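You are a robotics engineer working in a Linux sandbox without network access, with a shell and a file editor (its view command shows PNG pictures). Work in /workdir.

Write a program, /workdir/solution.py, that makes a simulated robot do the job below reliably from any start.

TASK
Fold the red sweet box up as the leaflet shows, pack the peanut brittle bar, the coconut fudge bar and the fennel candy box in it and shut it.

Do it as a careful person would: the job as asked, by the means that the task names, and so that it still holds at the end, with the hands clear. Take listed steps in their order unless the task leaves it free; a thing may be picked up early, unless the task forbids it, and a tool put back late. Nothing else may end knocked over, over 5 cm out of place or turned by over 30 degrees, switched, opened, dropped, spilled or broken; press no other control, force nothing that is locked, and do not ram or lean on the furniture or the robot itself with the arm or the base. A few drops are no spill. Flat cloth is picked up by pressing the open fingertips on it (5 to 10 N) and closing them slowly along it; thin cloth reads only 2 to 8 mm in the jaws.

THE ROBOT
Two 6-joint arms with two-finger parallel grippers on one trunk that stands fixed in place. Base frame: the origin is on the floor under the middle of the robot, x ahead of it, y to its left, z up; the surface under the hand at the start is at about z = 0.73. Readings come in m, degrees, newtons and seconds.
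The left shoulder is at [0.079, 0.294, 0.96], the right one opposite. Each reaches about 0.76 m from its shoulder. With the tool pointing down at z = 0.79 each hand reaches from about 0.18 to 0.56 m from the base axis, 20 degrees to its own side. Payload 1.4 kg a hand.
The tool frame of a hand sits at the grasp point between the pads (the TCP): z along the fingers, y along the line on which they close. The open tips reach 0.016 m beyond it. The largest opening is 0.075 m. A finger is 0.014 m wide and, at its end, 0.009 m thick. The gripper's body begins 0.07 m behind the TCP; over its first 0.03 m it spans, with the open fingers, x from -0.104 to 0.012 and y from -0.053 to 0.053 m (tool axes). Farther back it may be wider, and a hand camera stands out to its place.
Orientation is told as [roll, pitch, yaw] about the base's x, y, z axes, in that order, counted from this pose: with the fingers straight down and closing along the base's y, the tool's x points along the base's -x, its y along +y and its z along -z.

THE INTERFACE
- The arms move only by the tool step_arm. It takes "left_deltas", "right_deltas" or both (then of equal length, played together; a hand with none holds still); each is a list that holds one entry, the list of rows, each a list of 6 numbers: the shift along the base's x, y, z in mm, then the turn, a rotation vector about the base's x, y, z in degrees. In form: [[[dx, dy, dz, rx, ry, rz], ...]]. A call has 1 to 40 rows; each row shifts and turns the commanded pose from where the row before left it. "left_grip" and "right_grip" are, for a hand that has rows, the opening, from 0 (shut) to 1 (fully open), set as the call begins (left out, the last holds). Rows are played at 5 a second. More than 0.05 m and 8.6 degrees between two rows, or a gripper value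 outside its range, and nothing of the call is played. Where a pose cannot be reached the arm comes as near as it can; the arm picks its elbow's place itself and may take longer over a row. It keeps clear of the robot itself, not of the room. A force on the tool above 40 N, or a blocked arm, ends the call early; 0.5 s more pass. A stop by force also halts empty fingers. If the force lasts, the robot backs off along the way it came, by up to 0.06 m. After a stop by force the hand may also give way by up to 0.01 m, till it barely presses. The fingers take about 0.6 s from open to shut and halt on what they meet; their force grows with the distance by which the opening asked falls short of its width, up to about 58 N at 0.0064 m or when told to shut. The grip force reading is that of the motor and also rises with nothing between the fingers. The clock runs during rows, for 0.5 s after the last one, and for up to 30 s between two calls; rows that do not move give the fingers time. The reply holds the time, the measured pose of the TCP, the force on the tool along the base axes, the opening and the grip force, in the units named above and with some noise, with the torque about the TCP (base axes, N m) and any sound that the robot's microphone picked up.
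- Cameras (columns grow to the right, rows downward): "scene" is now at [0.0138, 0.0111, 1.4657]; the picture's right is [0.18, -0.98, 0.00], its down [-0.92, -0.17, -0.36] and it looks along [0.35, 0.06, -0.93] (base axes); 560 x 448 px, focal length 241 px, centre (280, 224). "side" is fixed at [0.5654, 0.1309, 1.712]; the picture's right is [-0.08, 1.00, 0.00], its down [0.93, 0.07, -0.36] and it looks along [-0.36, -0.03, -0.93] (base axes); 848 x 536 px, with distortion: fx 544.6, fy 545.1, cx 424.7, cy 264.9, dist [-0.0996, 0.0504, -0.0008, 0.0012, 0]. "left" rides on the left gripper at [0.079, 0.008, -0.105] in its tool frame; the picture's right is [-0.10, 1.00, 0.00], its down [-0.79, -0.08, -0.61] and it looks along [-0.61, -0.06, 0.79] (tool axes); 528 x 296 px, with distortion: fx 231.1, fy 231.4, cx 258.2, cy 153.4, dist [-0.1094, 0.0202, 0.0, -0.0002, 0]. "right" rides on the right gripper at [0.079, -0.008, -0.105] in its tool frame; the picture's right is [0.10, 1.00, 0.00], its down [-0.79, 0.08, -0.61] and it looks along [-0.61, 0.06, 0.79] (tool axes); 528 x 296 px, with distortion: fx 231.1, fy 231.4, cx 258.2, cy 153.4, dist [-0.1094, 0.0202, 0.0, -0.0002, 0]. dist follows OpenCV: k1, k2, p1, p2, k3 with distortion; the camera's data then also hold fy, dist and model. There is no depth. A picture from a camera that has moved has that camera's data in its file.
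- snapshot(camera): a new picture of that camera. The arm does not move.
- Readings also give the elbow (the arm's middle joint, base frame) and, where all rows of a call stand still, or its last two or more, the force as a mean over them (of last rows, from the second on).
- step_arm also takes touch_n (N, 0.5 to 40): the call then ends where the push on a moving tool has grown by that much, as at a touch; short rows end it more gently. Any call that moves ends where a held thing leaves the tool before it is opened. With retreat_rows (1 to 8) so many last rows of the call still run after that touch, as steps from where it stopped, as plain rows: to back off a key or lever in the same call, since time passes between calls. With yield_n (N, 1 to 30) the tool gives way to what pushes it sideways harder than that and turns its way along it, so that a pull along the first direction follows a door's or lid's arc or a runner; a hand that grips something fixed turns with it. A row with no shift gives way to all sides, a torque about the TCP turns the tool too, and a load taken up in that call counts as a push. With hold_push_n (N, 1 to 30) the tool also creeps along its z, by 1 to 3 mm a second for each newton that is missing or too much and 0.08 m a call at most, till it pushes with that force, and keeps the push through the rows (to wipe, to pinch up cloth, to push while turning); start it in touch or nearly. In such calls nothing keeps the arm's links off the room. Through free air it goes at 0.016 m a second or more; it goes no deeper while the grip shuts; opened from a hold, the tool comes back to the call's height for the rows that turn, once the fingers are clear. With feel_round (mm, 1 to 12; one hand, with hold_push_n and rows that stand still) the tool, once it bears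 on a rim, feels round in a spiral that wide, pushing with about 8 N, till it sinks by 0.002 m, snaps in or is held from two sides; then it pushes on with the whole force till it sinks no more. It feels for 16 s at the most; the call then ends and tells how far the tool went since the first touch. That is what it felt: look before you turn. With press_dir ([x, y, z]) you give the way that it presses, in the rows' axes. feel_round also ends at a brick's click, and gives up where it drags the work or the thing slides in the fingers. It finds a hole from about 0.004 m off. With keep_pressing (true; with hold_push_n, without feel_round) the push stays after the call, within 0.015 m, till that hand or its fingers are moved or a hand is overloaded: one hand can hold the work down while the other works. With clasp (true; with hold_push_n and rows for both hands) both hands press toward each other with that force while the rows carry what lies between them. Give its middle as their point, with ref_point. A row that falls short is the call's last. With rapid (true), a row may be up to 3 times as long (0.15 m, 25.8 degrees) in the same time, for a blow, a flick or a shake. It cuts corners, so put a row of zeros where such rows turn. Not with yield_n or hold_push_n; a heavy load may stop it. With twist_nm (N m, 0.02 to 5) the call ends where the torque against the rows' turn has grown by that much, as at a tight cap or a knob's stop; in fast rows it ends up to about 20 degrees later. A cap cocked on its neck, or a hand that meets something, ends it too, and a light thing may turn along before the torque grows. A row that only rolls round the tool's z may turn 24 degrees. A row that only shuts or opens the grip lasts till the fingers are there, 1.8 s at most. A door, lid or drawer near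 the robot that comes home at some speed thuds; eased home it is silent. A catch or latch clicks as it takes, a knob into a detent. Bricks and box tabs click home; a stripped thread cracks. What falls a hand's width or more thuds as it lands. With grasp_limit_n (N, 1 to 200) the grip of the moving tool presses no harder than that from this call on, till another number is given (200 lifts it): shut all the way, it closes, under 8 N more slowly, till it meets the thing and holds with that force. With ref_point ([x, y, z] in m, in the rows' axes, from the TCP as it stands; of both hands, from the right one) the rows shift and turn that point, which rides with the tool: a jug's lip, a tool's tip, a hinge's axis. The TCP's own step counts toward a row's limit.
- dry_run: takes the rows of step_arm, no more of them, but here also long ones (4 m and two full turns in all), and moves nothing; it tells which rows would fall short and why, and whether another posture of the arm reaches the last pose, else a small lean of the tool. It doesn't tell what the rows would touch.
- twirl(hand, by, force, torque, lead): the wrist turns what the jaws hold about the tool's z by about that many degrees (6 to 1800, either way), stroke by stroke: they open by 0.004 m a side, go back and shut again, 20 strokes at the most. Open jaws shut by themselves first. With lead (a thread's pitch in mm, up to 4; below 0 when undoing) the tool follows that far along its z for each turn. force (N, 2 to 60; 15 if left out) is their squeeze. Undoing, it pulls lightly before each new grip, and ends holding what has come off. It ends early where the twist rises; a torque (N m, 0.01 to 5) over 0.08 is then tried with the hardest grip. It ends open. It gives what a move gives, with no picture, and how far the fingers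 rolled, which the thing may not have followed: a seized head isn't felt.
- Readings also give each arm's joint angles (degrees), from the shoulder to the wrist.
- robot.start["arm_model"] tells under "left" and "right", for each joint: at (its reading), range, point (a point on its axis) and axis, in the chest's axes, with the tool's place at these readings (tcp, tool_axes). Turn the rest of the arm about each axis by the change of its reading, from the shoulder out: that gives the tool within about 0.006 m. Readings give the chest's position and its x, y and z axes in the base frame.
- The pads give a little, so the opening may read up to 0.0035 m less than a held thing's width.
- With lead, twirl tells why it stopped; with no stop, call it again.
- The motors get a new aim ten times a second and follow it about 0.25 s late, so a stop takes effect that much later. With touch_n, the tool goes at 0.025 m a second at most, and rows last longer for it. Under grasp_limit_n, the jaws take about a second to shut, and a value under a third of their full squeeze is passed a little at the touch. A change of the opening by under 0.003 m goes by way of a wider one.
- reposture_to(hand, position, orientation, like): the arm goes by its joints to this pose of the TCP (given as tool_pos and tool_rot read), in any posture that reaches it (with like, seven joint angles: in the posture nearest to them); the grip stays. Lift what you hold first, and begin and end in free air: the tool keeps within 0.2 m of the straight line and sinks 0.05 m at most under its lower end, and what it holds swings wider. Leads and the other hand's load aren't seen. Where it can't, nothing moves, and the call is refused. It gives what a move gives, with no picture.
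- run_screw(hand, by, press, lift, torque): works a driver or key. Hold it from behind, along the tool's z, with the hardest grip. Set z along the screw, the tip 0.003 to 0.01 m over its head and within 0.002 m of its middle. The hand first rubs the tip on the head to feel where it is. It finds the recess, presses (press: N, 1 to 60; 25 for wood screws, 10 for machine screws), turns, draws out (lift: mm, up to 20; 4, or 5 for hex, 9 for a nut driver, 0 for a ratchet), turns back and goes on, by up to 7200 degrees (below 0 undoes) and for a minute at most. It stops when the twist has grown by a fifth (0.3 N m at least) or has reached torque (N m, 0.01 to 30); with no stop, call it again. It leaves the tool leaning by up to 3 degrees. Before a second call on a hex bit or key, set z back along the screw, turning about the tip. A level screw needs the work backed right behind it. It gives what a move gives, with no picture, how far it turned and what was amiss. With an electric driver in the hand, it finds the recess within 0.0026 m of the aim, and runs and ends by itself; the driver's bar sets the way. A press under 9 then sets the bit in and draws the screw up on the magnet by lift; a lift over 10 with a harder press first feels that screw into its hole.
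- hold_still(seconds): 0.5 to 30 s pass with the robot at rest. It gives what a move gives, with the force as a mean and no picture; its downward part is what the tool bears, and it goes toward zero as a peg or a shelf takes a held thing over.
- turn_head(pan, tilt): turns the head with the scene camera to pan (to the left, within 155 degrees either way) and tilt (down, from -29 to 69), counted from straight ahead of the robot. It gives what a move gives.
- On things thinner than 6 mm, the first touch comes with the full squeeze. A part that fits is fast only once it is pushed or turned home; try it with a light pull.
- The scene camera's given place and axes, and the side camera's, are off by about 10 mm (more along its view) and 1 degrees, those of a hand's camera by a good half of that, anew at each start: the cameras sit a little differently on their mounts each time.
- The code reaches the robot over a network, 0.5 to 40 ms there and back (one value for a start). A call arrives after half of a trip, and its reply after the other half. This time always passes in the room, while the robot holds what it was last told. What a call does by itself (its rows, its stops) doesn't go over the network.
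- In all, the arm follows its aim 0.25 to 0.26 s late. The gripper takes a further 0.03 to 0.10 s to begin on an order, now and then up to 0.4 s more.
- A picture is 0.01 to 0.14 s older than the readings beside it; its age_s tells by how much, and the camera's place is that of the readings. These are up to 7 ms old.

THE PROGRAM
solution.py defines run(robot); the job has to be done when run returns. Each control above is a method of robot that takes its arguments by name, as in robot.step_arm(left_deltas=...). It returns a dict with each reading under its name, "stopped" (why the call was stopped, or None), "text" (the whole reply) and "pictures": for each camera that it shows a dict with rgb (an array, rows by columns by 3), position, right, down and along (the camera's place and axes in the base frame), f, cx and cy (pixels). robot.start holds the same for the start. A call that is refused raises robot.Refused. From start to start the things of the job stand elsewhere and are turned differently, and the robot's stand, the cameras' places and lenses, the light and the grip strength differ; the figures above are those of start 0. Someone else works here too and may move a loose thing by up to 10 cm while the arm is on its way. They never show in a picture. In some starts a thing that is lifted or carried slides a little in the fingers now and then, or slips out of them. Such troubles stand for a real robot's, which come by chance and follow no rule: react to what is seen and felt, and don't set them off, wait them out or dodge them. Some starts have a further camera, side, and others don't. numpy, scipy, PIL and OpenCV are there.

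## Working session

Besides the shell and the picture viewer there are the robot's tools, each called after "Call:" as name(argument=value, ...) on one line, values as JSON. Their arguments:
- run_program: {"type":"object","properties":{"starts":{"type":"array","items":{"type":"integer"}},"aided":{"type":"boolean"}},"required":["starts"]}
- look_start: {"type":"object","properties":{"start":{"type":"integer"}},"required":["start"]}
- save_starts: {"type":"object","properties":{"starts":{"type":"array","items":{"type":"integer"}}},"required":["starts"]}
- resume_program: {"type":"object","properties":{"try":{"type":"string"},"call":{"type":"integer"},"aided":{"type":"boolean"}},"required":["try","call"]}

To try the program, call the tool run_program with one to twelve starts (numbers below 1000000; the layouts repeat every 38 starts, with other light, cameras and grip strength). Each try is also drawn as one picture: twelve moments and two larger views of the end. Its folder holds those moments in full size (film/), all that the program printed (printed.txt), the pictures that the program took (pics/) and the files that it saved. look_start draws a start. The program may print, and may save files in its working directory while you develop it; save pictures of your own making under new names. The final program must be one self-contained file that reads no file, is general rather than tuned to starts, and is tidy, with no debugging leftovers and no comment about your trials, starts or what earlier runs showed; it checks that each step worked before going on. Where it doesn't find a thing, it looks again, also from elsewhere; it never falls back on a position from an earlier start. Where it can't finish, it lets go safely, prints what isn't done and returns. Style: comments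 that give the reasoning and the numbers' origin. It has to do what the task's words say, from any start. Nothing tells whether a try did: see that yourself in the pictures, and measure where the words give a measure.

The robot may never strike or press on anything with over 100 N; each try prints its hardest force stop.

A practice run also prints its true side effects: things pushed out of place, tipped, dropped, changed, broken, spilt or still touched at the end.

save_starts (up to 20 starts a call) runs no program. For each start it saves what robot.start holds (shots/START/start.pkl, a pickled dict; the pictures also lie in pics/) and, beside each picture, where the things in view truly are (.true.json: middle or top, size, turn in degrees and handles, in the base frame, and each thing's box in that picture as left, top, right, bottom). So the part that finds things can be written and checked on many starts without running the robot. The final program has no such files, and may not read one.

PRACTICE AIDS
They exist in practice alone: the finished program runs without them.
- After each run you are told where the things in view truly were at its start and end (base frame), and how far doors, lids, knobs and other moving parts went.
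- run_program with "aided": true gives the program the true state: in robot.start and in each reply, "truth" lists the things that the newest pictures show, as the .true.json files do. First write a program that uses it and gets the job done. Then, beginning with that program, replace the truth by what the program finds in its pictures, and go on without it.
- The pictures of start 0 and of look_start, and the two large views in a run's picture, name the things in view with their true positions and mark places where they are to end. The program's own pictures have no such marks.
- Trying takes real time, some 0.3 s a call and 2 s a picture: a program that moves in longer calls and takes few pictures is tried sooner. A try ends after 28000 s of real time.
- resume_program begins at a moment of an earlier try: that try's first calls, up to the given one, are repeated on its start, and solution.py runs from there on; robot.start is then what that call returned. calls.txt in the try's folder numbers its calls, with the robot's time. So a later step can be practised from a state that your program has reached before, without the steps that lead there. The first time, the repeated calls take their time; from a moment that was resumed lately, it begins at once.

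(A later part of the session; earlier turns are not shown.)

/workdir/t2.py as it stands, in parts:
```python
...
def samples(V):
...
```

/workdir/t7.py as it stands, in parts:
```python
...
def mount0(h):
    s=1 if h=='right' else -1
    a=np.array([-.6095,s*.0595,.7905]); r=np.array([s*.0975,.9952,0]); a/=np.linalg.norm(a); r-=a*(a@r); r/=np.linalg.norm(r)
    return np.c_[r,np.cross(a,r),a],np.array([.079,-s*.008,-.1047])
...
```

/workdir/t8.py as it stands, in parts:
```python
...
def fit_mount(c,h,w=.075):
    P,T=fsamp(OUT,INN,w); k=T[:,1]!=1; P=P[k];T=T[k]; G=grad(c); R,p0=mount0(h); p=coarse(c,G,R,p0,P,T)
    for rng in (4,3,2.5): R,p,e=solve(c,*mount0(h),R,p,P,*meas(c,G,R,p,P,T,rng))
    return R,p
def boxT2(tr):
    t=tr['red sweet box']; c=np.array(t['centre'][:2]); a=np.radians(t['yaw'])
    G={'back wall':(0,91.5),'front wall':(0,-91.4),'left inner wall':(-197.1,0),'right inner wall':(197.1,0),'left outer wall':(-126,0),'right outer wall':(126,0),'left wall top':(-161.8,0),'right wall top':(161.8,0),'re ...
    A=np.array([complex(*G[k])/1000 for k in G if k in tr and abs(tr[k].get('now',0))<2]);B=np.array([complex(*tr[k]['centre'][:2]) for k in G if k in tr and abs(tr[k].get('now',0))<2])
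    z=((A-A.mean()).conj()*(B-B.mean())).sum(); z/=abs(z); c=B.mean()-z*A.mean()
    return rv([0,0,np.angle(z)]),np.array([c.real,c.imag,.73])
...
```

Call:
run_program(starts=[6,3,14], aided=true)

```text
start 6: the program ran to its end; ended at 129 s after 99 calls; force stops 0; side effects: none; picture: runs/009_start6/film.png
truly, at the start (base frame, m): red sweet box middle [0.402, -0.125, 0.731], turned -92.0 degrees; peanut brittle bar middle [0.309, 0.16, 0.738], turned -101.0 degrees; red sweet box inside top [0.406, -0.125, 0.733], turned -92.0 degrees; coconut fudge bar middle [0.414, 0.204, 0.738], turned -159.0 degrees; fennel candy box middle [0.538, 0.208, 0.739], turned 126.0 degrees; red sweet box front wall middle [0.311, -0.121, 0.731], turned to 0.0 degrees (shut 90.0, open 0.0); red sweet box left inner wall middle [0.41, 0.072, 0.731], turned to 0.0 degrees (shut 90.0, open 0.0); red sweet box right front ear middle [0.308, -0.237, 0.731], turned to -0.0 degrees (shut 90.0, open 0.0); red sweet box left wall top middle [0.408, 0.037, 0.731], turned to 0.0 degrees (shut 90.0, open 0.0); red sweet box left front ear middle [0.316, -0.005, 0.731], turned to -0.0 degrees (shut 90.0, open 0.0); red sweet box left outer wall middle [0.407, 0.001, 0.731], turned to -0.0 degrees (shut 90.0, open 0.0); red sweet box right outer wall middle [0.398, -0.251, 0.731], turned to -0.0 degrees (shut 90.0, open 0.0); red sweet box right wall top middle [0.396, -0.286, 0.731], turned to 0.0 degrees (shut 90.0, open 0.0); red sweet box back wall middle [0.494, -0.128, 0.731], turned to -0.0 degrees (shut 90.0, open 0.0); red sweet box right inner wall middle [0.395, -0.322, 0.731], turned to 0.0 degrees (shut 90.0, open 0.0); red sweet box right back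 ear middle [0.488, -0.244, 0.731], turned to 0.0 degrees (shut 90.0, open 0.0)
truly, at the end (base frame, m): red sweet box middle [0.402, -0.125, 0.731], turned -92.0 degrees; peanut brittle bar middle [0.309, 0.16, 0.738], turned -101.0 degrees; red sweet box inside top [0.406, -0.125, 0.733], turned -92.0 degrees; coconut fudge bar middle [0.414, 0.204, 0.738], turned -159.0 degrees; fennel candy box middle [0.538, 0.208, 0.739], turned 126.0 degrees; pointed lamp finial middle [0.365, -0.485, 0.762], turned -90.0 degrees; red sweet box right front ear middle [0.308, -0.237, 0.731], turned to -0.0 degrees (shut 90.0, open 0.0); red sweet box right inner wall middle [0.395, -0.322, 0.731], turned to 0.0 degrees (shut 90.0, open 0.0); red sweet box right wall top middle [0.396, -0.286, 0.731], turned to 0.0 degrees (shut 90.0, open 0.0); red sweet box right outer wall middle [0.398, -0.251, 0.731], turned to -0.0 degrees (shut 90.0, open 0.0); short lamp stem middle [0.48, -0.485, 0.777], turned -90.0 degrees; red sweet box front wall middle [0.311, -0.121, 0.731], turned to 0.0 degrees (shut 90.0, open 0.0); red sweet box right back ear middle [0.488, -0.244, 0.731], turned to 0.0 degrees (shut 90.0, open 0.0); lamp foot middle [0.385, -0.625, 0.773], turned -90.0 degrees; red sweet box left inner wall middle [0.41, 0.072, 0.731], turned to 0.0 degrees (shut 90.0, open 0.0); red sweet box left wall top middle [0.408, 0.037, 0.731], turned to 0.0 degrees (shut 90.0, open 0.0)
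truly, parts that move: red sweet box front wall turns from 90 (shut) to 0 (open) degrees: 0 at the start, 0 to 0 on the way, 0 at the end; red sweet box left inner wall turns from 90 (shut) to 0 (open) degrees: 0 at the start, 0 to 0 on the way, 0 at the end; red sweet box right front ear turns from 90 (shut) to 0 (open) degrees: -0 at the start, -0 to -0 on the way, -0 at the end; red sweet box left wall top turns from 90 (shut) to 0 (open) degrees: 0 at the start, 0 to 0 on the way, 0 at the end; red sweet box left front ear turns from 90 (shut) to 0 (open) degrees: -0 at the start, -0 to -0 on the way, -0 at the end; red sweet box left outer wall turns from 90 (shut) to 0 (open) degrees: -0 at the start, -0 to -0 on the way, -0 at the end; red sweet box right outer wall turns from 90 (shut) to 0 (open) degrees: -0 at the start, -0 to -0 on the way, -0 at the end; red sweet box right wall top turns from 90 (shut) to 0 (open) degrees: 0 at the start, 0 to 0 on the way, 0 at the end

start 3: the program ran to its end; ended at 129 s after 99 calls; force stops 0; side effects: none; picture: runs/009_start3/film.png
truly, at the start (base frame, m): red sweet box middle [0.414, -0.085, 0.731], turned -94.0 degrees; peanut brittle bar middle [0.222, 0.152, 0.738], turned 72.0 degrees; red sweet box inside top [0.418, -0.085, 0.733], turned -94.0 degrees; coconut fudge bar middle [0.377, 0.342, 0.738], turned -89.0 degrees; fennel candy box middle [0.375, 0.215, 0.739], turned -135.0 degrees; red sweet box front wall middle [0.323, -0.079, 0.731], turned to 0.0 degrees (shut 90.0, open 0.0); red sweet box right front ear middle [0.316, -0.195, 0.731], turned to -0.0 degrees (shut 90.0, open 0.0); red sweet box left front ear middle [0.332, 0.037, 0.731], turned to -0.0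 degrees (shut 90.0, open 0.0); red sweet box right outer wall middle [0.405, -0.211, 0.731], turned to -0.0 degrees (shut 90.0, open 0.0); red sweet box left outer wall middle [0.422, 0.041, 0.731], turned to -0.0 degrees (shut 90.0, open 0.0); red sweet box right wall top middle [0.403, -0.246, 0.731], turned to 0.0 degrees (shut 90.0, open 0.0); red sweet box back wall middle [0.505, -0.091, 0.731], turned to -0.0 degrees (shut 90.0, open 0.0); red sweet box left wall top middle [0.425, 0.077, 0.731], turned to 0.0 degrees (shut 90.0, open 0.0); red sweet box right inner wall middle [0.4, -0.282, 0.731], turned to 0.0 degrees (shut 90.0, open 0.0); red sweet box right back ear middle [0.496, -0.207, 0.731], turned to 0.0 degrees (shut 90.0, open 0.0); red sweet box left back ear middle [0.512, 0.025, 0.731], turned to 0.0 degrees (shut 90.0, open 0.0)
truly, at the end (base frame, m): red sweet box middle [0.414, -0.085, 0.731], turned -94.0 degrees; peanut brittle bar middle [0.222, 0.152, 0.738], turned 72.0 degrees; red sweet box inside top [0.418, -0.085, 0.733], turned -94.0 degrees; coconut fudge bar middle [0.377, 0.342, 0.738], turned -89.0 degrees; fennel candy box middle [0.375, 0.215, 0.739], turned -135.0 degrees; pointed lamp finial middle [0.265, -0.485, 0.762], turned -90.0 degrees; short lamp stem middle [0.38, -0.485, 0.777], turned -90.0 degrees; red sweet box right inner wall middle [0.4, -0.282, 0.731], turned to 0.0 degrees (shut 90.0, open 0.0); red sweet box right front ear middle [0.316, -0.195, 0.731], turned to -0.0 degrees (shut 90.0, open 0.0); red sweet box right wall top middle [0.403, -0.246, 0.731], turned to 0.0 degrees (shut 90.0, open 0.0); red sweet box right outer wall middle [0.405, -0.211, 0.731], turned to -0.0 degrees (shut 90.0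, open 0.0); lamp foot middle [0.285, -0.625, 0.773], turned -90.0 degrees; long lamp stem middle [0.465, -0.545, 0.79], turned -90.0 degrees; red sweet box left inner wall middle [0.427, 0.112, 0.731], turned to 0.0 degrees (shut 90.0, open 0.0); red sweet box right back ear middle [0.496, -0.207, 0.731], turned to 0.0 degrees (shut 90.0, open 0.0); red sweet box left front ear middle [0.332, 0.037, 0.731], turned to -0.0 degrees (shut 90.0, open 0.0)
truly, parts that move: red sweet box front wall turns from 90 (shut) to 0 (open) degrees: 0 at the start, 0 to 0 on the way, 0 at the end; red sweet box right front ear turns from 90 (shut) to 0 (open) degrees: -0 at the start, -0 to -0 on the way, -0 at the end; red sweet box left front ear turns from 90 (shut) to 0 (open) degrees: -0 at the start, -0 to -0 on the way, -0 at the end; red sweet box right outer wall turns from 90 (shut) to 0 (open) degrees: -0 at the start, -0 to -0 on the way, -0 at the end; red sweet box left outer wall turns from 90 (shut) to 0 (open) degrees: -0 at the start, -0 to -0 on the way, -0 at the end; red sweet box right wall top turns from 90 (shut) to 0 (open) degrees: 0 at the start, 0 to 0 on the way, 0 at the end; red sweet box back wall turns from 90 (shut) to 0 (open) degrees: -0 at the start, -0 to -0 on the way, -0 at the end; red sweet box left wall top turns from 90 (shut) to 0 (open) degrees: 0 at the start, 0 to 0 on the way, 0 at the end

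start 14: the program ran to its end; ended at 126 s after 99 calls; force stops 0; side effects: none; picture: runs/009_start14/film.png
truly, at the start (base frame, m): red sweet box middle [0.41, -0.115, 0.731], turned -84.0 degrees; peanut brittle bar middle [0.358, 0.211, 0.738], turned 171.0 degrees; red sweet box inside top [0.414, -0.115, 0.733], turned -84.0 degrees; coconut fudge bar middle [0.449, 0.366, 0.738], turned 180.0 degrees; fennel candy box middle [0.485, 0.216, 0.739], turned 179.0 degrees; red sweet box left front ear middle [0.308, -0.009, 0.731], turned to -0.0 degrees (shut 90.0, open 0.0); red sweet box front wall middle [0.319, -0.125, 0.731], turned to 0.0 degrees (shut 90.0, open 0.0); red sweet box left outer wall middle [0.397, 0.01, 0.731], turned to -0.0 degrees (shut 90.0, open 0.0); red sweet box left wall top middle [0.393, 0.046, 0.731], turned to 0.0 degrees (shut 90.0, open 0.0); red sweet box right front ear middle [0.333, -0.24, 0.731], turned to -0.0 degrees (shut 90.0, open 0.0); red sweet box left inner wall middle [0.39, 0.081, 0.731], turned to 0.0 degrees (shut 90.0, open 0.0); red sweet box left back ear middle [0.488, 0.01, 0.731], turned to 0.0 degrees (shut 90.0, open 0.0); red sweet box right outer wall middle [0.423, -0.24, 0.731], turned to -0.0 degrees (shut 90.0, open 0.0); red sweet box back wall middle [0.501, -0.106, 0.731], turned to -0.0 degrees (shut 90.0, open 0.0); red sweet box right wall top middle [0.427, -0.276, 0.731], turned to 0.0 degrees (shut 90.0, open 0.0); red sweet box right back ear middle [0.512, -0.221, 0.731], turned to 0.0 degrees (shut 90.0, open 0.0)
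truly, at the end (base frame, m): red sweet box middle [0.41, -0.115, 0.731], turned -84.0 degrees; peanut brittle bar middle [0.358, 0.211, 0.738], turned 171.0 degrees; red sweet box inside top [0.414, -0.115, 0.733], turned -84.0 degrees; coconut fudge bar middle [0.449, 0.366, 0.738], turned 180.0 degrees; fennel candy box middle [0.485, 0.216, 0.739], turned 179.0 degrees; pointed lamp finial middle [0.365, -0.485, 0.762], turned -90.0 degrees; red sweet box right front ear middle [0.333, -0.24, 0.731], turned to -0.0 degrees (shut 90.0, open 0.0); red sweet box right inner wall middle [0.431, -0.311, 0.731], turned to 0.0 degrees (shut 90.0, open 0.0); red sweet box right wall top middle [0.427, -0.276, 0.731], turned to 0.0 degrees (shut 90.0, open 0.0); red sweet box right outer wall middle [0.423, -0.24, 0.731], turned to -0.0 degrees (shut 90.0, open 0.0); short lamp stem middle [0.48, -0.485, 0.777], turned -90.0 degrees; red sweet box front wall middle [0.319, -0.125, 0.731], turned to 0.0 degrees (shut 90.0, open 0.0); lamp foot middle [0.385, -0.625, 0.773], turned -90.0 degrees; red sweet box left inner wall middle [0.39, 0.081, 0.731], turned to 0.0 degrees (shut 90.0, open 0.0); red sweet box right back ear middle [0.512, -0.221, 0.731], turned to 0.0 degrees (shut 90.0, open 0.0); red sweet box left wall top middle [0.393, 0.046, 0.731], turned to 0.0 degrees (shut 90.0, open 0.0)
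truly, parts that move: red sweet box left front ear turns from 90 (shut) to 0 (open) degrees: -0 at the start, -0 to -0 on the way, -0 at the end; red sweet box front wall turns from 90 (shut) to 0 (open) degrees: 0 at the start, 0 to 0 on the way, 0 at the end; red sweet box left outer wall turns from 90 (shut) to 0 (open) degrees: -0 at the start, -0 to -0 on the way, -0 at the end; red sweet box left wall top turns from 90 (shut) to 0 (open) degrees: 0 at the start, 0 to 0 on the way, 0 at the end; red sweet box right front ear turns from 90 (shut) to 0 (open) degrees: -0 at the start, -0 to -0 on the way, -0 at the end; red sweet box left inner wall turns from 90 (shut) to 0 (open) degrees: 0 at the start, 0 to 0 on the way, 0 at the end; red sweet box left back ear turns from 90 (shut) to 0 (open) degrees: 0 at the start, 0 to 0 on the way, 0 at the end; red sweet box right outer wall turns from 90 (shut) to 0 (open) degrees: -0 at the start, -0 to -0 on the way, -0 at the end
```

```bash
cd /workdir; ls runs
```

```text
003_start0
004_start6
005_start6
006_start6
007_start6
008_start6
009_start14
009_start3
009_start6
```

```bash
cd /workdir; cat > t10.py <<'E'
from t8 import *
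import sys
out={}
P,N,I=samples(V)
for st in (6,3,14):
    d=pickle.load(open(f'shots/{st}/start.pkl','rb'))
    fs=sorted(glob.glob(f'runs/009_start{st}/shot*.pkl')); S=[pickle.load(open(f,'rb')) for f in fs]
    Rb,pb=boxT2(S[-1]['truth'])
    for h in ('right','left'):
        K=Kin(d['arm_model'][h]); Rm,pm=fit_mount(Cam(d['pictures'][h]),h); rec=[]; print(st,h,(pm-mount0(h)[1])*1000)
        for s in S:
            if s['cam']!=h: continue
            c=Cam(s['pic']); r=s['read']; pr=np.array(r[h+'_tool_pos']); Rr=rpy(r[h+'_tool_rot'])
            R,p,n,e=fit(c,Rb.T@Rr@Rm,Rb.T@(pr+Rr@pm-pb),P,N,rngs=(35,30,25,20,12,8,4,2,2))
            q0=np.radians(np.array(r[h+'_joint angles'])[[0,1,3,4,5,6]])
            q=K.ik(c.p-c.R@mount0(h)[0].T@mount0(h)[1],c.R@mount0(h)[0].T,q0)[0]; qc=K.ik(*s['cmd'][h],q0)[0]
            Rt=Rb@R@Rm.T; pt=Rb@p+pb-Rt@pm
            K.rng[3]*=1.3; q1=K.ik(pt,Rt,q)[0]; K.rng[3]/=1.3
            print(n,round(e,2),np.round(np.degrees(q0)),'dq',np.round(np.degrees(q1-q0),1),'lag',np.round(np.degrees(q0-qc),1),'dp',np.round((pt-pr)*1000,1),np.round(np.degrees(lg(Rt@Rr.T)),1))
            if e<.3 and n>150: rec.append(dict(q=q0,qc=qc,Rc=Rb@R,pc=Rb@p+pb,pr=pr,Rr=Rr,F=r[h+'_force'],T=r[h+'_torque'],cp=c.p,cR=c.R))
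        out[st,h]=(d['arm_model'][h],Rm,pm,rec)
pickle.dump(out,open('v/cal.pkl','wb'))
E
python3 t10.py | cut -c1-170 | head -102
```

```text
6 right [4.5249 2.0266 0.0271]
274 0.18 [ 11.  12. 122.  34.  93. -79.] dq [-0.9 -0.  -0.2  0.8 -1.2  1.3] lag [ 0.5 -0.3 -0.3  0.2  0.4  0.6] dp [-2.6 -2.5 -0.6] [ 1.4  0.7 -2. ]
206 0.18 [ 52.  47.  74.  79. 110.  -6.] dq [-1.  -0.4  1.2 -0.5 -0.9  1.8] lag [-0.2 -1.   1.1 -0.8 -0.2 -0.6] dp [-1.5 -5.2 -2.7] [ 0.5 -0.1 -2.9]
174 0.16 [ 20.  42.  78.  80.  79. -53.] dq [-0.9 -0.2  0.5 -0.3 -0.7  1.4] lag [ 0.2 -0.7  0.4 -0.6  0.1  0.4] dp [-1.4 -3.  -0.1] [ 0.1  0.3 -2.5]
260 0.13 [  5.  28.  91.  69.  70. -43.] dq [-0.9  0.4 -0.5  0.6 -1.   1.1] lag [ 0.3  0.5 -0.1  0.2  0.4 -0.8] dp [-0.4 -1.9  0.6] [ 0.8  1.  -2.1]
259 0.15 [ 12.   3. 136.  21.  97. -82.] dq [-1.5 -0.2 -0.1  0.7 -1.6  1. ] lag [ 0.1  0.6 -0.4  0.4 -0.2  0.6] dp [-2.5 -4.1 -1.4] [ 1.8  0.6 -1.9]
243 0.16 [  3.  30.  92.  65.  84. -43.] dq [-0.8  0.  -0.2  0.1 -1.1  1.4] lag [ 0.5 -0.9  1.  -0.6  0.5 -0.3] dp [-0.8 -0.8  0.2] [ 0.9  0.2 -2.3]
268 0.22 [ 33.   2. 135.  35. 101.  64.] dq [-1.2 -0.4  0.3  0.3 -1.1  1.2] lag [ 0.2  0.5 -0.4  0.2 -0.1 -0.1] dp [-0.9 -1.9  0.5] [ 1.   0.7 -2.2]
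95 0.2 [11. 40. 98. 55. 69. 90.] dq [-0.7 -0.2  0.4 -0.4 -0.9  1.6] lag [ 0.3 -0.6  0.6 -0.7  0.3 -0.5] dp [ 2.6 -2.   1.1] [ 0.4  0.5 -2.3]
225 0.18 [18. 30. 95. 52. 80. 35.] dq [-1.  -0.2  0.4  0.4 -1.   1.6] lag [-0.1  0.6  0.   0.1 -0.2  0.7] dp [-0.7 -2.5  1.2] [ 0.8  1.1 -2.5]
214 0.17 [45. 37. 90. 54. 93. 72.] dq [-0.7 -0.1  0.6 -0.1 -0.7  1.9] lag [-0.1 -0.7  0.9 -0.7 -0.4 -0.4] dp [ 0.4 -2.5 -1.5] [ 0.2  0.7 -2.6]
295 0.21 [  7.  16. 126.  30.  74.   6.] dq [-1.  -0.1 -0.1  0.8 -1.1  1.2] lag [ 0.2  0.2  0.5 -0.6  0.3  0.3] dp [-1.5 -0.9  1.9] [ 1.2  1.1 -2. ]
300 0.15 [ -5.   6. 121.  48.  82. -97.] dq [-1.   0.3 -0.6  0.7 -1.3  1.3] lag [ 0.4  0.3 -0.1 -0.3 -0.3  0.3] dp [-1.8 -1.2  0. ] [ 1.4  0.6 -2. ]
251 0.17 [22. 29. 93. 65. 79. -4.] dq [-1.1 -0.3  0.3  0.1 -0.8  1.4] lag [-0.  -0.8  1.  -0.6  0.3 -0.3] dp [-0.4 -3.   1. ] [ 0.5  0.7 -2.6]
159 0.17 [ 16.  26. 126.   2.  65.  86.] dq [-1.  -0.1  0.   0.8 -1.1  1.3] lag [-0.1  0.7 -0.  -0.  -0.4 -0.5] dp [ 0.5 -4.2  1.7] [ 1.1  1.7 -1.6]
288 0.15 [ -4.   8. 135.  31.  61.  -3.] dq [-1.1  0.2 -0.5  1.1 -1.2  1. ] lag [ 0.6  0.7  0.  -0.7 -0.1  0.5] dp [-0.7 -0.5  3.2] [ 1.5  1.2 -1.8]
281 0.1 [ -27.  -39.  153.   39.   76. -103.] dq [-1.7  1.1 -0.6  0.3 -2.   0.7] lag [ 0.2 -0.4  0.2 -0.   0.4  0.2] dp [ 0.1 -0.6 -0.9] [ 2.3 -0.2 -1.4]
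151 0.15 [ 39.  46.  73.  72.  92. -16.] dq [-1.  -0.2  0.7 -0.2 -0.8  1.5] lag [-0.1 -1.1  1.7 -1.2  0.2 -0.3] dp [-0.6 -4.4 -1. ] [ 0.2  0.6 -2.7]
137 0.13 [ 22.  56.  55.  82.  81. -72.] dq [-0.6  0.4 -0.3  0.2 -0.7  1.7] lag [ 0.4 -0.8  0.7 -0.6  0.3  0.2] dp [-0.9 -2.3 -1.2] [ 0.   0.7 -2.3]
184 0.13 [ 12.  38.  88.  57.  71. -75.] dq [-0.7  0.3 -0.2  0.6 -0.9  1.4] lag [ 0.5  1.1 -0.5  0.1  0.4  0.4] dp [-2.4 -2.4 -0.2] [ 0.5  1.3 -2.1]
134 0.15 [ 45.  65.  48.  82. 110. -46.] dq [-0.9 -0.4  1.5 -0.8 -0.9  1.5] lag [-0.  -1.3  1.8 -1.2 -0.4 -0.5] dp [-0.9 -6.3 -3.7] [ 0.5  0.2 -2.5]
276 0.18 [ 23.  19. 112.  47. 105.  -2.] dq [-0.9 -0.3  0.4  0.1 -1.2  1.3] lag [ 0.6  0.5  0.2 -0.2  0.3 -0.6] dp [-2.8 -1.4 -1.2] [ 1.1  0.4 -2.1]
181 0.18 [22. 38. 89. 57. 67. 67.] dq [-0.7  0.  -0.   0.4 -0.6  1.8] lag [-0.  -0.3 -0.9  0.6  0.5 -0.6] dp [ 2.3 -2.4  1.6] [ 0.   1.2 -2.4]
222 0.16 [ 28.   7. 131.  24.  96.  83.] dq [-1.  -0.3  0.3  0.4 -1.2  1.3] lag [ 0.1  0.5 -0.5  0.5 -0.2 -0.1] dp [-0.2 -2.8  0.7] [ 1.3  0.9 -2. ]
221 0.18 [26. 39. 93. 49. 93. 90.] dq [-0.4  0.   0.1  0.3 -0.6  1.9] lag [ 0.6 -0.6  0.2 -0.   0.3 -0.1] dp [ 0.6 -0.5 -0.3] [ 0.5  0.6 -2.3]
6 left [11.491   0.0603 -7.5212]
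243 0.2 [39. 48. 75. 50. 70. 71.] dq [-2.4  3.9 -6.6  8.8 -0.  -1.5] lag [-0.  -1.5  1.6 -0.6  0.8 -0.2] dp [ 7.9 18.9 -2.9] [3.5 4.4 1. ]
148 0.23 [43. 64. 44. 79. 84. -4.] dq [ -2.5   5.8 -10.1   9.9   0.2  -1.2] lag [-0.2  1.   0.3 -0.5 -0.3  0.4] dp [ 6.  21.8  3. ] [3.5 4.1 1.3]
269 0.16 [ 35.  51.  64.  58.  74. -43.] dq [-2.   5.2 -8.4  9.6 -0.3 -1.3] lag [0.3 0.8 0.  0.1 0.5 0.5] dp [ 1.3 18.8 -3.3] [3.3 5.1 0.8]
252 0.17 [ 61.  48.  70.  53. 109.  -4.] dq [-3.   1.9 -2.2  5.2 -0.5 -2.2] lag [ 0.2 -1.2  0.9 -0.4 -0.3 -0.2] dp [11.9 26.6 -3.6] [4.7 3.  0.8]
142 0.11 [ 43.  32.  88.  60.  81. -13.] dq [-2.8  3.3 -4.3  6.7  0.1 -1.7] lag [-0.   0.6 -0.3 -0.2  0.4  0.3] dp [ 5.5 19.8  0.7] [3.6 4.1 1. ]
199 0.18 [ 55.  60.  50.  71. 104.  19.] dq [-2.8  3.4 -5.5  6.9 -0.1 -1.7] lag [-0.1 -1.2  1.3 -0.9 -0.4 -0.4] dp [10.6 24.2  0.4] [4.1 3.2 1.1]
288 0.14 [ 28.  32.  86.  53.  74. -49.] dq [-2.1  4.5 -6.2  7.9 -0.4 -1.2] lag [ 0.3  0.7  1.4 -1.   0.5  0.7] dp [ 0.1 15.8 -3.5] [2.4 5.5 0.9]
247 0.19 [49. 50. 58. 56. 83. 10.] dq [-2.5  3.8 -5.8  8.1 -0.6 -1.7] lag [-0.  -1.1  1.2 -0.7 -0.4 -0.1] dp [ 6.5 24.3 -5.9] [4.2 4.2 0.8]
183 0.18 [ 66.  46.  69.  74. 116.  21.] dq [-3.3  1.1 -0.8  3.6  0.3 -2.5] lag [-0.1  0.8  0.1 -0.7 -0.5 -0.3] dp [14.7 24.7  1.7] [4.5 2.3 1. ]
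211 0.18 [33. 55. 58. 61. 67. 57.] dq [-1.8  5.2 -9.2 10.1 -0.1 -1.1] lag [ 0.2 -1.2  0.1  0.   0.6 -0.5] dp [ 3.2 15.8 -1.3] [2.9 4.9 0.8]
186 0.21 [ 48.  40.  90.  40.  96. -10.] dq [-3.1  2.7 -3.6  6.4 -0.7 -2. ] lag [-0.1  0.5  0.   0.2 -0.4  0.9] dp [ 6.5 24.7 -3.3] [3.8 4.2 1.1]
227 0.17 [ 38.  20. 121.  19.  70.  26.] dq [-3.   3.3 -3.8  7.2 -1.  -2.3] lag [ 0.3  0.5 -0.4  0.7  0.5 -0.5] dp [ 3.7 18.  -6.5] [3.2 4.9 0.6]
224 0.13 [ 53.  48.  66.  52.  88. -43.] dq [-3.   3.4 -4.9  7.6 -0.8 -2. ] lag [-0.1 -1.1  1.3 -0.8 -0.5  0.6] dp [ 9.6 26.6 -6.9] [4.4 4.1 0.9]
273 0.18 [ 42.  28. 105.  19.  99. -47.] dq [-2.7  3.  -3.7  6.3 -1.6 -1.8] lag [ 0.3  0.4  0.2  0.1 -0.3  0.6] dp [  4.2  19.6 -12.1] [3.3 4.8 0.5]
268 0.17 [ 56.  36.  86.  48. 108.  16.] dq [-3.2  2.  -2.1  4.8 -0.7 -2.4] lag [-0.  -0.8  0.9 -0.4 -0.3 -0.1] dp [ 9.6 25.4 -4.2] [4.2 3.4 0.9]
301 0.17 [45. 20. 97. 50. 92. 12.] dq [-2.9  2.8 -2.9  5.6 -0.7 -2.1] lag [ 0.6  0.4  0.5 -1.1  0.6  0.6] dp [ 3.8 21.1 -4.7] [3.6 4.3 0.7]
163 0.2 [41. 59. 60. 45. 66. 81.] dq [-2.   4.9 -8.8 10.4 -0.2 -1.3] lag [ 0.1 -0.7  0.3  0.3  0.6 -0.5] dp [ 7.4 18.3 -7.8] [3.9 4.5 0.9]
156 0.22 [58. 53. 73. 28. 85. 93.] dq [-2.6  2.9 -4.3  7.6 -0.6 -1.7] lag [ 0.1  1.  -1.   0.9 -0.5 -0.3] dp [ 12.   23.4 -16.2] [5.2 3.4 0.7]
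252 0.22 [53. 48. 70. 44. 90. 76.] dq [-2.3  3.2 -4.4  7.2 -0.4 -1.5] lag [0.3 0.4 0.4 0.1 0.  0.6] dp [  7.8  22.5 -11.4] [4.6 3.7 0.7]
226 0.19 [ 50.  44.  76.  34.  84. 107.] dq [-2.1  3.7 -5.4  8.  -0.4 -1.3] lag [ 0.3  0.7 -0.1  0.7  0.2 -0.5] dp [  8.5  18.9 -16.1] [4.7 4.  0.7]
181 0.15 [32. 66. 41. 70. 65. 29.] dq [ -1.6   7.9 -12.4  12.8  -0.1  -0.9] lag [ 0.2 -2.2  4.3 -1.9  0.3  0.4] dp [-6.2 20.6 -8.2] [4.  6.7 0.9]
112 0.18 [ 56.  34.  96.  46. 112. -12.] dq [-3.4  1.9 -2.1  4.7 -0.4 -2.5] lag [ 0.   0.5 -0.6  0.6 -0.5  0.9] dp [10.  24.9 -0.9] [4.3 3.5 1.1]
261 0.14 [ 28.  47.  64.  81.  71. -44.] dq [-1.9  5.6 -9.4  9.5  0.3 -1. ] lag [ 0.2 -1.3  1.6 -2.9  0.5  0.5] dp [ 3.8 14.1  4.8] [2.5 4.9 1. ]
228 0.15 [47. 35. 84. 56. 91. 18.] dq [-2.9  2.8 -3.6  6.2 -0.3 -2. ] lag [-0.1  0.6  0.   0.2 -0.3 -0.3] dp [ 6.6 22.9 -1.4] [3.8 4.1 1. ]
3 right [ 0.814  -4.8461 -2.2643]
227 0.15 [ 18.  17. 117.  36.  94. -72.] dq [-0.4  2.2 -2.6  3.2  0.2 -1.6] lag [ 0.5  0.8 -0.4  0.3  0.3  0.8] dp [ 0.9 -3.  -2.3] [-1.2  2.6  1.1]
249 0.15 [ 10.  30.  87.  68.  70. -37.] dq [-0.2  2.5 -3.3  3.3  0.1 -1.6] lag [ 0.3 -1.   1.1 -0.6  0.6 -0.5] dp [ 1.9 -2.5 -0.2] [-0.3  1.9  1.2]
208 0.2 [ 19.   7. 132.  23.  99. -75.] dq [-0.8  2.3 -2.3  2.7 -0.  -1.7] lag [-0.   0.5 -0.4  0.6 -0.3  0.6] dp [ 1.5 -4.4 -3.8] [-1.4  2.6  0.7]
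179 0.18 [  8.  32.  87.  66.  84. -38.] dq [-0.   2.2 -3.2  3.2  0.2 -1.3] lag [ 0.3 -0.8  0.8 -0.5  0.6 -0.1] dp [ 1.2 -1.3  0.9] [-0.3  2.1  1.2]
269 0.21 [ 39.   8. 128.  37. 101.  70.] dq [-1.4  1.8 -1.6  2.  -0.1 -2.4] lag [-0.3  0.5 -0.5  0.2 -0.4 -0.2] dp [ 2.2 -8.1 -2.4] [-1.8  2.   0.8]
77 0.22 [16. 43. 92. 56. 68. 96.] dq [-0.2  1.7 -2.7  2.7  0.3 -1.2] lag [ 0.3 -0.9  0.7 -0.6  0.6 -0.5] dp [ 1.4 -1.5 -0.5] [-0.4  1.1  1. ]
184 0.16 [22. 35. 87. 55. 80. 39.] dq [-0.7  2.2 -3.1  3.6 -0.  -1.4] lag [-0.3  0.8 -0.4  0.4 -0.4  0.4] dp [ 0.5 -5.7 -1.4] [-0.9  2.2  0.8]
219 0.2 [47. 45. 75. 61. 93. 74.] dq [-0.9  2.1 -3.   3.2  0.4 -1.8] lag [-0.1 -1.1  1.2 -0.8 -0.5 -0.4] dp [ 4.6 -8.2 -2.5] [-2.   1.5  0.9]
218 0.17 [ 14.  20. 121.  30.  75.  13.] dq [-0.4  2.  -2.5  3.1 -0.  -1.6] lag [ 0.   1.1 -0.5  0.3  0.5  0.4] dp [-0.4 -3.4 -2.2] [-0.7  2.2  1.1]
297 0.13 [  4.   8. 119.  47.  83. -89.] dq [ 0.1  2.4 -2.3  2.6  0.1 -1. ] lag [ 0.3  0.7 -0.3 -0.4 -0.2  0.3] dp [ 0.4  0.3 -2.5] [-0.3  2.4  1.1]
227 0.17 [26. 34. 84. 67. 79.  1.] dq [-1.   2.2 -3.   3.3  0.2 -1.9] lag [-0.3 -1.   1.3 -1.   0.5 -0.4] dp [ 3.2 -7.3  0.8] [-0.9  1.8  0.9]
137 0.13 [ 21.  30. 120.   3.  67.  92.] dq [-0.6  1.8 -2.6  3.5 -0.  -1.7] lag [-0.3  0.8 -0.2  0.3 -0.6 -0.2] dp [ 2.3 -4.3 -7. ] [-1.3  1.7  0.8]
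261 0.15 [  4.   9. 134.  26.  63.   6.] dq [-0.   2.3 -2.2  2.6 -0.1 -1.4] lag [ 0.2  0.7 -0.2 -0.7 -0.1  0.3] dp [ 0.1 -0.5 -2. ] [-0.2  2.   1.1]
301 0.13 [-10. -41. 154.  38.  84. -87.] dq [ 1.2  3.7 -0.5 -0.7  0.5  0. ] lag [ 0.1  0.2 -0.2  0.3  0.5  0.3] dp [ 1.8  2.4 -7.5] [-0.1  2.5  0.9]
151 0.19 [ 42.  56.  54.  81.  92. -13.] dq [-1.1  3.1 -5.3  4.6  0.5 -1.8] lag [-0.1 -1.5  2.3 -1.6  0.6 -0.5] dp [ 6.  -8.7  0.8] [-1.8  1.8  0.9]
248 0.17 [ 56.  10. 127.  30. 106.  13.] dq [-2.1  1.5 -1.1  2.  -0.2 -3. ] lag [-0.3  0.6 -0.2  0.2 -0.5 -0.2] dp [  6.1 -12.   -3. ] [-2.9  1.5  0.8]
189 0.13 [ 16.  40.  83.  58.  71. -70.] dq [-0.2  2.6 -4.   4.   0.5 -1.4] lag [ 0.1 -1.4  1.7 -1.   0.4  0.1] dp [ 1.3 -2.4 -1.7] [-1.1  2.   1.1]
235 0.19 [ 27.  24. 105.  50. 104.   3.] dq [-1.1  1.9 -2.3  2.5 -0.1 -1.9] lag [-0.3  0.6  0.1 -0.7 -0.5 -0.4] dp [ 1.9 -6.8  0.1] [-1.   2.4  0.7]
172 0.2 [26. 43. 79. 60. 67. 72.] dq [-0.6  2.5 -3.9  4.1  0.4 -1.5] lag [-0.1 -0.5 -0.5  0.5  0.3 -0.5] dp [ 2.6 -4.5 -1.4] [-1.2  1.7  0.8]
224 0.18 [ 33.  13. 125.  26.  97.  88.] dq [-1.2  1.9 -1.8  2.2 -0.2 -2.2] lag [-0.5  0.3 -0.1  0.4 -0.8 -0.7] dp [ 1.2 -7.  -5.3] [-1.7  2.   1. ]
216 0.21 [30. 44. 84. 53. 93. 94.] dq [-0.4  2.2 -3.4  3.5  0.4 -1.5] lag [ 0.2 -1.3  1.2 -0.5  0.4 -0.9] dp [ 1.3 -3.6 -2. ] [-1.4  1.8  1.1]
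225 0.17 [ 33.  42.  77.  66.  88. 101.] dq [-0.6  2.6 -3.7  3.4  0.7 -1.2] lag [-0.3  0.6  1.3 -0.7  0.3 -0.6] dp [ 3.1 -5.2 -3.8] [-1.7  1.6  0.7]
241 0.18 [38. 45. 66. 77. 82. 96.] dq [-0.7  2.6 -3.9  3.5  0.8 -1.3] lag [-0.3 -0.9  1.1 -0.5  0.2  0.2] dp [ 4.5 -5.7 -2.3] [-1.6  1.2  0.6]
207 0.18 [33. 38. 94. 50. 91. 94.] dq [-0.6  2.  -2.8  3.2  0.3 -1.6] lag [ 0.2  0.8 -0.2  0.4 -0.5 -0. ] dp [ 0.8 -4.7 -2.6] [-1.5  1.9  1.1]
3 left [ 4.9043 -2.6644 -7.1519]
197 0.22 [34. 46. 79. 50. 69. 66.] dq [-1.5  1.6 -2.7  4.1 -1.6 -5.9] lag [-0.2 -1.3  1.3 -0.2  0.8 -0.3] dp [-0.1 11.7  0.8] [-0.6  1.5 -4.1]
150 0.25 [38. 59. 55. 76. 84. -9.] dq [-1.8  1.9 -2.7  3.3 -1.9 -5.8] lag [-0.1  0.9  0.2  0.1 -0.3  0.4] dp [ 4.2 11.5 -0.9] [-1.2  3.2 -3.6]
268 0.19 [ 31.  49.  69.  57.  74. -48.] dq [-1.3  2.3 -3.1  4.2 -2.1 -6. ] lag [ 0.2  0.7 -0.1  0.1  0.3  0.5] dp [ 1.9  7.1 -3.4] [-0.8  2.  -4.5]
247 0.2 [ 40.  63.  43.  65. 101. -28.] dq [-1.6  2.1 -3.2  3.6 -2.3 -6.1] lag [-0.3 -1.6  2.2 -1.2 -0.5 -0.4] dp [ 3.8 12.8 -4.6] [ 1.   3.7 -4.6]
203 0.14 [ 57.  43.  82.  47. 108.  -8.] dq [-1.9  0.9 -0.4  2.1 -2.2 -6.6] lag [-0.1  0.8 -0.1  0.3 -0.6 -0.3] dp [ 5.3 15.1 -5.3] [ 3.1  3.7 -4.6]
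218 0.16 [ 52.  57.  48.  68. 101.  59.] dq [-1.2  1.6 -1.9  3.  -1.7 -6. ] lag [ 0.2 -1.5  2.3 -1.3  0.5 -0.8] dp [-1.1 14.1 -4.8] [ 2.3  3.2 -4.9]
200 0.15 [ 37.  29.  93.  59.  81. -19.] dq [-1.6  1.5 -1.5  2.6 -1.8 -6.1] lag [ 0.1  0.7 -0.1 -0.7  0.4  0.4] dp [ 2.5  8.4 -1.5] [-0.8  2.5 -4.4]
253 0.2 [ 39.  57.  46.  74.  87. -34.] dq [-1.7  2.5 -3.7  4.  -2.2 -6. ] lag [-0.4 -0.9  0.7 -0.5 -0.3  0.4] dp [ 4.3 10.9 -3.1] [-0.1  3.  -4.3]
178 0.2 [ 51.  54.  65.  63. 104.  15.] dq [-1.9  1.2 -1.1  2.4 -1.9 -6.3] lag [-0.3 -0.2  0.8 -0.5 -0.4 -0.3] dp [ 4.2 15.2 -2.3] [ 1.6  4.2 -4.2]
238 0.19 [45. 46. 68. 53. 83.  7.] dq [-1.4  1.4 -1.5  3.2 -2.  -6.1] lag [ 0.   0.7  0.4 -0.2  0.3  0.2] dp [ 1.2 13.4 -5. ] [ 1.1  2.1 -4.9]
115 0.17 [ 61.  38.  83.  66. 117.  16.] dq [-2.   0.3  0.6  0.9 -1.8 -6.7] lag [-0.4  0.5  0.6 -0.9 -0.5 -0.5] dp [ 5.4 15.  -2.3] [ 2.9  4.6 -3.6]
197 0.17 [28. 54. 61. 62. 67. 52.] dq [-1.1  2.2 -3.7  4.6 -1.8 -5.8] lag [ 0.1 -1.3  1.5 -0.2  0.5 -0.5] dp [-1.7  9.   1.5] [-1.2  1.4 -4.2]
193 0.21 [ 43.  37.  96.  37.  96. -16.] dq [-2.   1.2 -1.2  2.8 -2.3 -6.4] lag [-0.4  0.7 -0.   0.3 -0.3  0.4] dp [ 3.3 13.4 -3.9] [ 1.2  3.3 -4.6]
222 0.19 [ 31.  19. 123.  21.  68.  19.] dq [-1.8  1.6 -1.6  3.3 -2.4 -6.7] lag [ 0.1  0.8 -0.4  0.6  0.3 -0.6] dp [-0.5  9.9 -2.7] [-0.2  0.9 -4.8]
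161 0.13 [ 48.  42.  77.  47.  87. -48.] dq [-1.9  1.8 -2.2  3.8 -2.2 -6.6] lag [-0.5 -0.9  1.2 -0.5 -0.6  0.4] dp [ 6.1 11.5 -5.4] [ 1.5  2.5 -4.9]
289 0.16 [ 37.  26. 109.  17.  96. -52.] dq [-1.7  1.3 -1.4  2.8 -2.9 -6.4] lag [-0.2  0.7 -0.1  0.4 -0.6  0.2] dp [ 2.4  7.2 -7.2] [ 2.2  2.6 -5.4]
225 0.18 [ 56.  60.  47.  77. 112.  32.] dq [-1.7  1.3 -1.2  2.1 -1.6 -6.2] lag [-0.3 -2.2  3.3 -2.   0.4 -0.5] dp [ 4.6 14.8 -2.4] [ 2.3  4.4 -3.8]
260 0.19 [ 51.  32.  93.  44. 108.  12.] dq [-1.7  0.8 -0.2  1.8 -2.2 -6.6] lag [0.1 0.7 0.1 0.  0.3 0.4] dp [ 1.6 14.1 -4.8] [ 2.7  3.7 -4.9]
194 0.15 [ 69.  59.  49.  70. 115.  16.] dq [-1.7  1.5 -1.   2.5 -1.7 -6. ] lag [-0.1 -2.3  3.2 -2.  -0.6 -0.6] dp [ 8.2 15.  -5.5] [ 4.2  3.6 -3.8]
275 0.15 [ 39.  17. 101.  49.  91.   6.] dq [-1.6  1.2 -0.8  2.3 -2.2 -6.3] lag [-0.   0.2  0.5 -0.3  0.5  0.3] dp [-0.4 10.8 -3.1] [ 0.9  2.6 -5. ]
152 0.23 [36. 55. 68. 43. 65. 76.] dq [-1.4  1.8 -3.   4.5 -1.8 -6.1] lag [-0.3 -1.   1.3  0.2  0.3 -0.7] dp [-0.4 12.6 -2.6] [-0.1  0.9 -4.3]
138 0.23 [54. 47. 86. 22. 84. 89.] dq [-1.6  1.4 -1.3  3.4 -2.1 -6.4] lag [-0.   0.5  0.3 -0.  -0.2 -0.6] dp [  0.6  16.1 -10.3] [ 2.5  1.1 -5. ]
213 0.19 [48. 54. 48. 76. 92. 30.] dq [-1.3  1.7 -2.1  3.1 -1.8 -6. ] lag [ 0.2 -1.8  3.  -1.9 -0.3  0.3] dp [ 1.1 12.4 -1.8] [ 0.8  3.1 -4.7]
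205 0.19 [49. 43. 79. 40. 88. 72.] dq [-1.6  1.4 -1.4  3.1 -1.8 -6.2] lag [-0.4  0.6  0.6 -0.1  0.1 -0.5] dp [ 0.3 15.7 -7.4] [ 2.1  2.1 -4.9]
14 right [-8.7507 -0.4299 14.4517]
266 0.15 [ 13.  16. 117.  36.  93. -77.] dq [ 0.4 -1.   0.9 -0.9  0.  -2.5] lag [ 0.1 -0.5 -0.3  0.2  0.2  0.2] dp [2.1 2.5 2.6] [-0.4 -1.   2.8]
```

```bash
cd /workdir; cat > t11.py <<'E'
from t8 import *
D=pickle.load(open('v/cal.pkl','rb'))
def grav(K,q):
    p,R,A,P=K.fk(q,True)
    c=[(P[1]+P[2])/2,(P[2]+P[3])/2,(P[3]+P[4])/2,P[5],p-R[:,2]*.1]; m=[1.4,1.0,.5,.4,.6]
    return np.array([sum(m[j]*9.81*-np.cross(A[i],c[j]-P[i])[2] for j in range(max(0,i-1),5)) for i in range(6)])
G={'dq':6,'base_r':3,'base_t':3,'tool_r':3,'tool_t':3,'mount_r':3,'mount_t':3,'flex':6,'lash':6,'lag':6,'gain':6,'tcp_r':3,'sin':12,'len':2}
def pred(K,Rm,pm,r,x):
    g=lambda k:x.get(k,np.zeros(G[k]))
    q=r['q']+g('dq')+g('flex')*r['tau']+g('lash')*np.tanh(r['tau']/.1)+g('lag')*np.tanh((r['q']-r['qc'])/.003)+g('gain')*(r['q']-r['q0'])+g('sin')[:6]*np.sin(r['q'])+g('sin')[6:]*np.cos(r['q'])
    p,R,A,P=K.fk(q,True); u=P[2]-P[1];v=P[3]-P[2]; p=p+g('len')[0]*u+g('len')[1]*v
    b=P[0]; B=rv(g('base_r')); p=b+B@(p-b)+g('base_t'); R=rv(g('tcp_r'))@B@R
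    p=p+R@g('tool_t'); R=R@rv(g('tool_r'))
    return p+R@(pm+g('mount_t')),R@rv(g('mount_r'))@Rm
def run(keys,show=False):
    res=[]
    for (st,h),(m,Rm,pm,rec) in D.items():
        K=Kin(m)
        for r in rec:
            if 'tau' not in r: r['q']=K.ik(r['pr'],r['Rr'],r['q'])[0]*0+r['q']; r['tau']=grav(K,r['q']); r['q0']=np.radians([30,35,90,50,90,0])
        def un(v):
            x={};i=0
            for k in keys: x[k]=v[i:i+G[k]];i+=G[k]
            return x
        def f(v):
            x=un(v);o=[]
            for r in rec:
                p,R=pred(K,Rm,pm,r,x); e=lg(R@r['Rc'].T); t=r['Rc']@Rm.T@pm
                o+=[(p-R@Rm.T@pm-r['pc']+t)*1000,e*200]
            return np.r_[np.concatenate(o),v*10]
        s=least_squares(f,np.zeros(sum(G[k] for k in keys)),x_scale=.01); e=s.fun[:len(rec)*6].reshape(-1,6)
        res.append((np.sqrt((e[:,:3]**2).sum(1).mean()),np.degrees(np.sqrt((e[:,3:]**2).sum(1).mean())/200)))
        if show: print(st,h,len(rec),{k:np.round(v*(1000 if k[-2:]=='_t' or k=='len' else 57.3),1).tolist() for k,v in un(s.x).items()})
    print(keys,np.round(np.array(res).T,2).tolist())
if __name__=='__main__':
    run(['dq']);run(['dq','tool_r','tool_t']);run(['base_r','base_t','tool_r','tool_t']);run(['dq','base_r','base_t'],1);run(['dq','base_r','base_t','tool_r','tool_t'],1)
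    run(['dq','base_r','base_t','tool_r','tool_t','flex'],1);run(['dq','base_r','base_t','tool_r','tool_t','lag']);run(['dq','base_r','base_t','tool_r','tool_t','gain'])
E
time python3 t11.py
```

```text
['dq'] [[1.77, 5.24, 4.71, 2.64, 1.86, 3.17], [0.39, 0.91, 0.49, 0.47, 0.3, 0.56]]
['dq', 'tool_r', 'tool_t'] [[1.55, 4.78, 4.34, 2.62, 1.41, 2.64], [0.35, 0.91, 0.48, 0.45, 0.3, 0.52]]
['base_r', 'base_t', 'tool_r', 'tool_t'] [[2.18, 6.6, 4.98, 4.4, 2.16, 2.84], [0.56, 1.21, 0.89, 0.9, 0.38, 0.48]]
6 right 21 {'dq': [-0.2, 0.8, 0.5, -0.5, -1.1, 1.9], 'base_r': [0.0, -0.5, -0.2], 'base_t': [1.3, -3.3, 3.7]}
6 left 21 {'dq': [-0.1, 1.5, -0.7, 5.8, -0.2, 0.6], 'base_r': [-0.5, -0.5, 0.1], 'base_t': [20.3, 5.2, -3.3]}
3 right 22 {'dq': [-0.0, 0.3, 1.0, 1.5, 0.1, -1.0], 'base_r': [0.1, -0.4, -0.0], 'base_t': [12.4, 1.3, 1.4]}
3 left 21 {'dq': [-0.3, 0.6, 0.6, 2.1, -2.7, -5.0], 'base_r': [0.2, -1.0, 0.3], 'base_t': [10.9, 3.1, -1.1]}
14 right 19 {'dq': [0.0, 0.2, 0.8, -2.0, -0.1, -2.8], 'base_r': [0.0, -0.2, 0.0], 'base_t': [-3.0, 0.9, 3.5]}
14 left 23 {'dq': [-0.0, 0.7, 0.0, -2.4, -0.3, -1.0], 'base_r': [0.4, -0.7, 0.0], 'base_t': [-10.2, 0.1, 2.0]}
['dq', 'base_r', 'base_t'] [[1.15, 3.31, 1.27, 1.44, 1.21, 1.6], [0.3, 0.55, 0.35, 0.31, 0.29, 0.32]]
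6 right 21 {'dq': [-0.2, 0.7, 0.6, -0.5, -1.2, 1.0], 'base_r': [-0.1, -0.4, -0.2], 'base_t': [2.2, -3.2, 2.8], 'tool_r': [-0.0, -0.1, 1.0], 'tool_t': [0.5, 0.7, -1.1]}
6 left 21 {'dq': [-0.2, 1.2, -0.6, 5.7, -0.3, 0.3], 'base_r': [-0.2, -0.4, 0.2], 'base_t': [19.9, 3.9, -0.6], 'tool_r': [0.1, -0.2, -0.3], 'tool_t': [0.9, 0.6, 1.3]}
3 right 22 {'dq': [-0.0, 0.4, 1.1, 1.5, 0.0, -0.5], 'base_r': [-0.0, -0.6, -0.0], 'base_t': [13.2, 1.7, 0.5], 'tool_r': [-0.2, 0.1, -0.5], 'tool_t': [0.7, -0.5, -0.8]}
3 left 21 {'dq': [-0.3, 0.7, 0.5, 2.3, -2.7, -2.5], 'base_r': [0.2, -1.0, 0.3], 'base_t': [11.3, 1.9, -1.5], 'tool_r': [0.1, -0.3, 2.5], 'tool_t': [0.7, 2.1, -0.9]}
14 right 19 {'dq': [0.0, 0.5, 0.9, -2.0, -0.2, -1.4], 'base_r': [0.0, -0.6, 0.0], 'base_t': [-2.3, 1.3, 2.0], 'tool_r': [-0.1, 0.2, -1.4], 'tool_t': [0.7, -1.2, -1.3]}
14 left 23 {'dq': [-0.0, 0.7, 0.1, -2.5, -0.2, -0.5], 'base_r': [0.6, -0.7, 0.0], 'base_t': [-9.9, -0.4, 3.3], 'tool_r': [0.3, 0.0, 0.5], 'tool_t': [1.0, 0.8, 0.6]}
['dq', 'base_r', 'base_t', 'tool_r', 'tool_t'] [[1.07, 3.17, 1.12, 1.37, 1.04, 1.37], [0.28, 0.52, 0.31, 0.25, 0.26, 0.27]]
6 right 21 {'dq': [-0.2, -0.0, 0.6, -0.0, -1.2, 1.0], 'base_r': [0.0, -0.7, -0.2], 'base_t': [2.7, -3.4, 1.4], 'tool_r': [-0.1, 0.3, 1.0], 'tool_t': [1.6, 0.7, 0.6], 'flex': [-0.0, 0.1, -0.1, 0.8, 1.4, 0.1]}
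6 left 21 {'dq': [-0.2, 0.3, 0.3, 6.3, -0.4, 0.3], 'base_r': [-1.2, -1.3, 0.2], 'base_t': [21.5, 3.0, -6.8], 'tool_r': [0.0, 0.5, -0.3], 'tool_t': [2.7, 0.8, 2.9], 'flex': [-0.0, 0.1, -0.2, 1.1, 2.4, -0.5]}
3 right 22 {'dq': [-0.0, -0.3, 1.1, 2.0, 0.0, -0.5], 'base_r': [0.1, -0.7, -0.0], 'base_t': [13.4, 1.7, -0.6], 'tool_r': [-0.2, 0.4, -0.5], 'tool_t': [1.7, -0.5, 1.2], 'flex': [0.0, 0.1, -0.1, 0.9, 1.2, 0.7]}
3 left 21 {'dq': [-0.3, 0.7, 0.4, 2.4, -2.7, -2.5], 'base_r': [-0.1, -1.3, 0.3], 'base_t': [11.5, 1.7, -2.4], 'tool_r': [0.1, 0.0, 2.5], 'tool_t': [1.4, 2.1, 0.3], 'flex': [0.0, 0.0, -0.0, 0.7, 1.0, 0.4]}
14 right 19 {'dq': [0.0, -0.2, 0.7, -1.5, -0.2, -1.4], 'base_r': [0.1, -0.8, 0.0], 'base_t': [-2.1, 1.3, 0.9], 'tool_r': [-0.1, 0.5, -1.4], 'tool_t': [1.7, -1.2, 0.5], 'flex': [-0.0, 0.1, -0.0, 0.7, 1.2, -0.0]}
14 left 23 {'dq': [-0.0, 0.5, 0.3, -2.4, -0.2, -0.5], 'base_r': [-0.1, -1.3, 0.0], 'base_t': [-9.5, -0.7, 1.7], 'tool_r': [0.2, 0.4, 0.5], 'tool_t': [2.2, 0.7, 2.4], 'flex': [-0.0, 0.1, -0.1, 0.8, 1.4, 0.5]}
['dq', 'base_r', 'base_t', 'tool_r', 'tool_t', 'flex'] [[0.98, 3.05, 1.09, 1.33, 1.0, 1.27], [0.21, 0.45, 0.24, 0.2, 0.2, 0.19]]
['dq', 'base_r', 'base_t', 'tool_r', 'tool_t', 'lag'] [[0.9, 2.93, 0.82, 1.01, 0.96, 1.05], [0.22, 0.51, 0.18, 0.2, 0.19, 0.22]]
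['dq', 'base_r', 'base_t', 'tool_r', 'tool_t', 'gain'] [[0.96, 2.92, 1.1, 1.3, 1.01, 1.26], [0.2, 0.46, 0.23, 0.2, 0.18, 0.21]]
real	2m50.039s
user	2m45.153s
sys	0m0.180s
```

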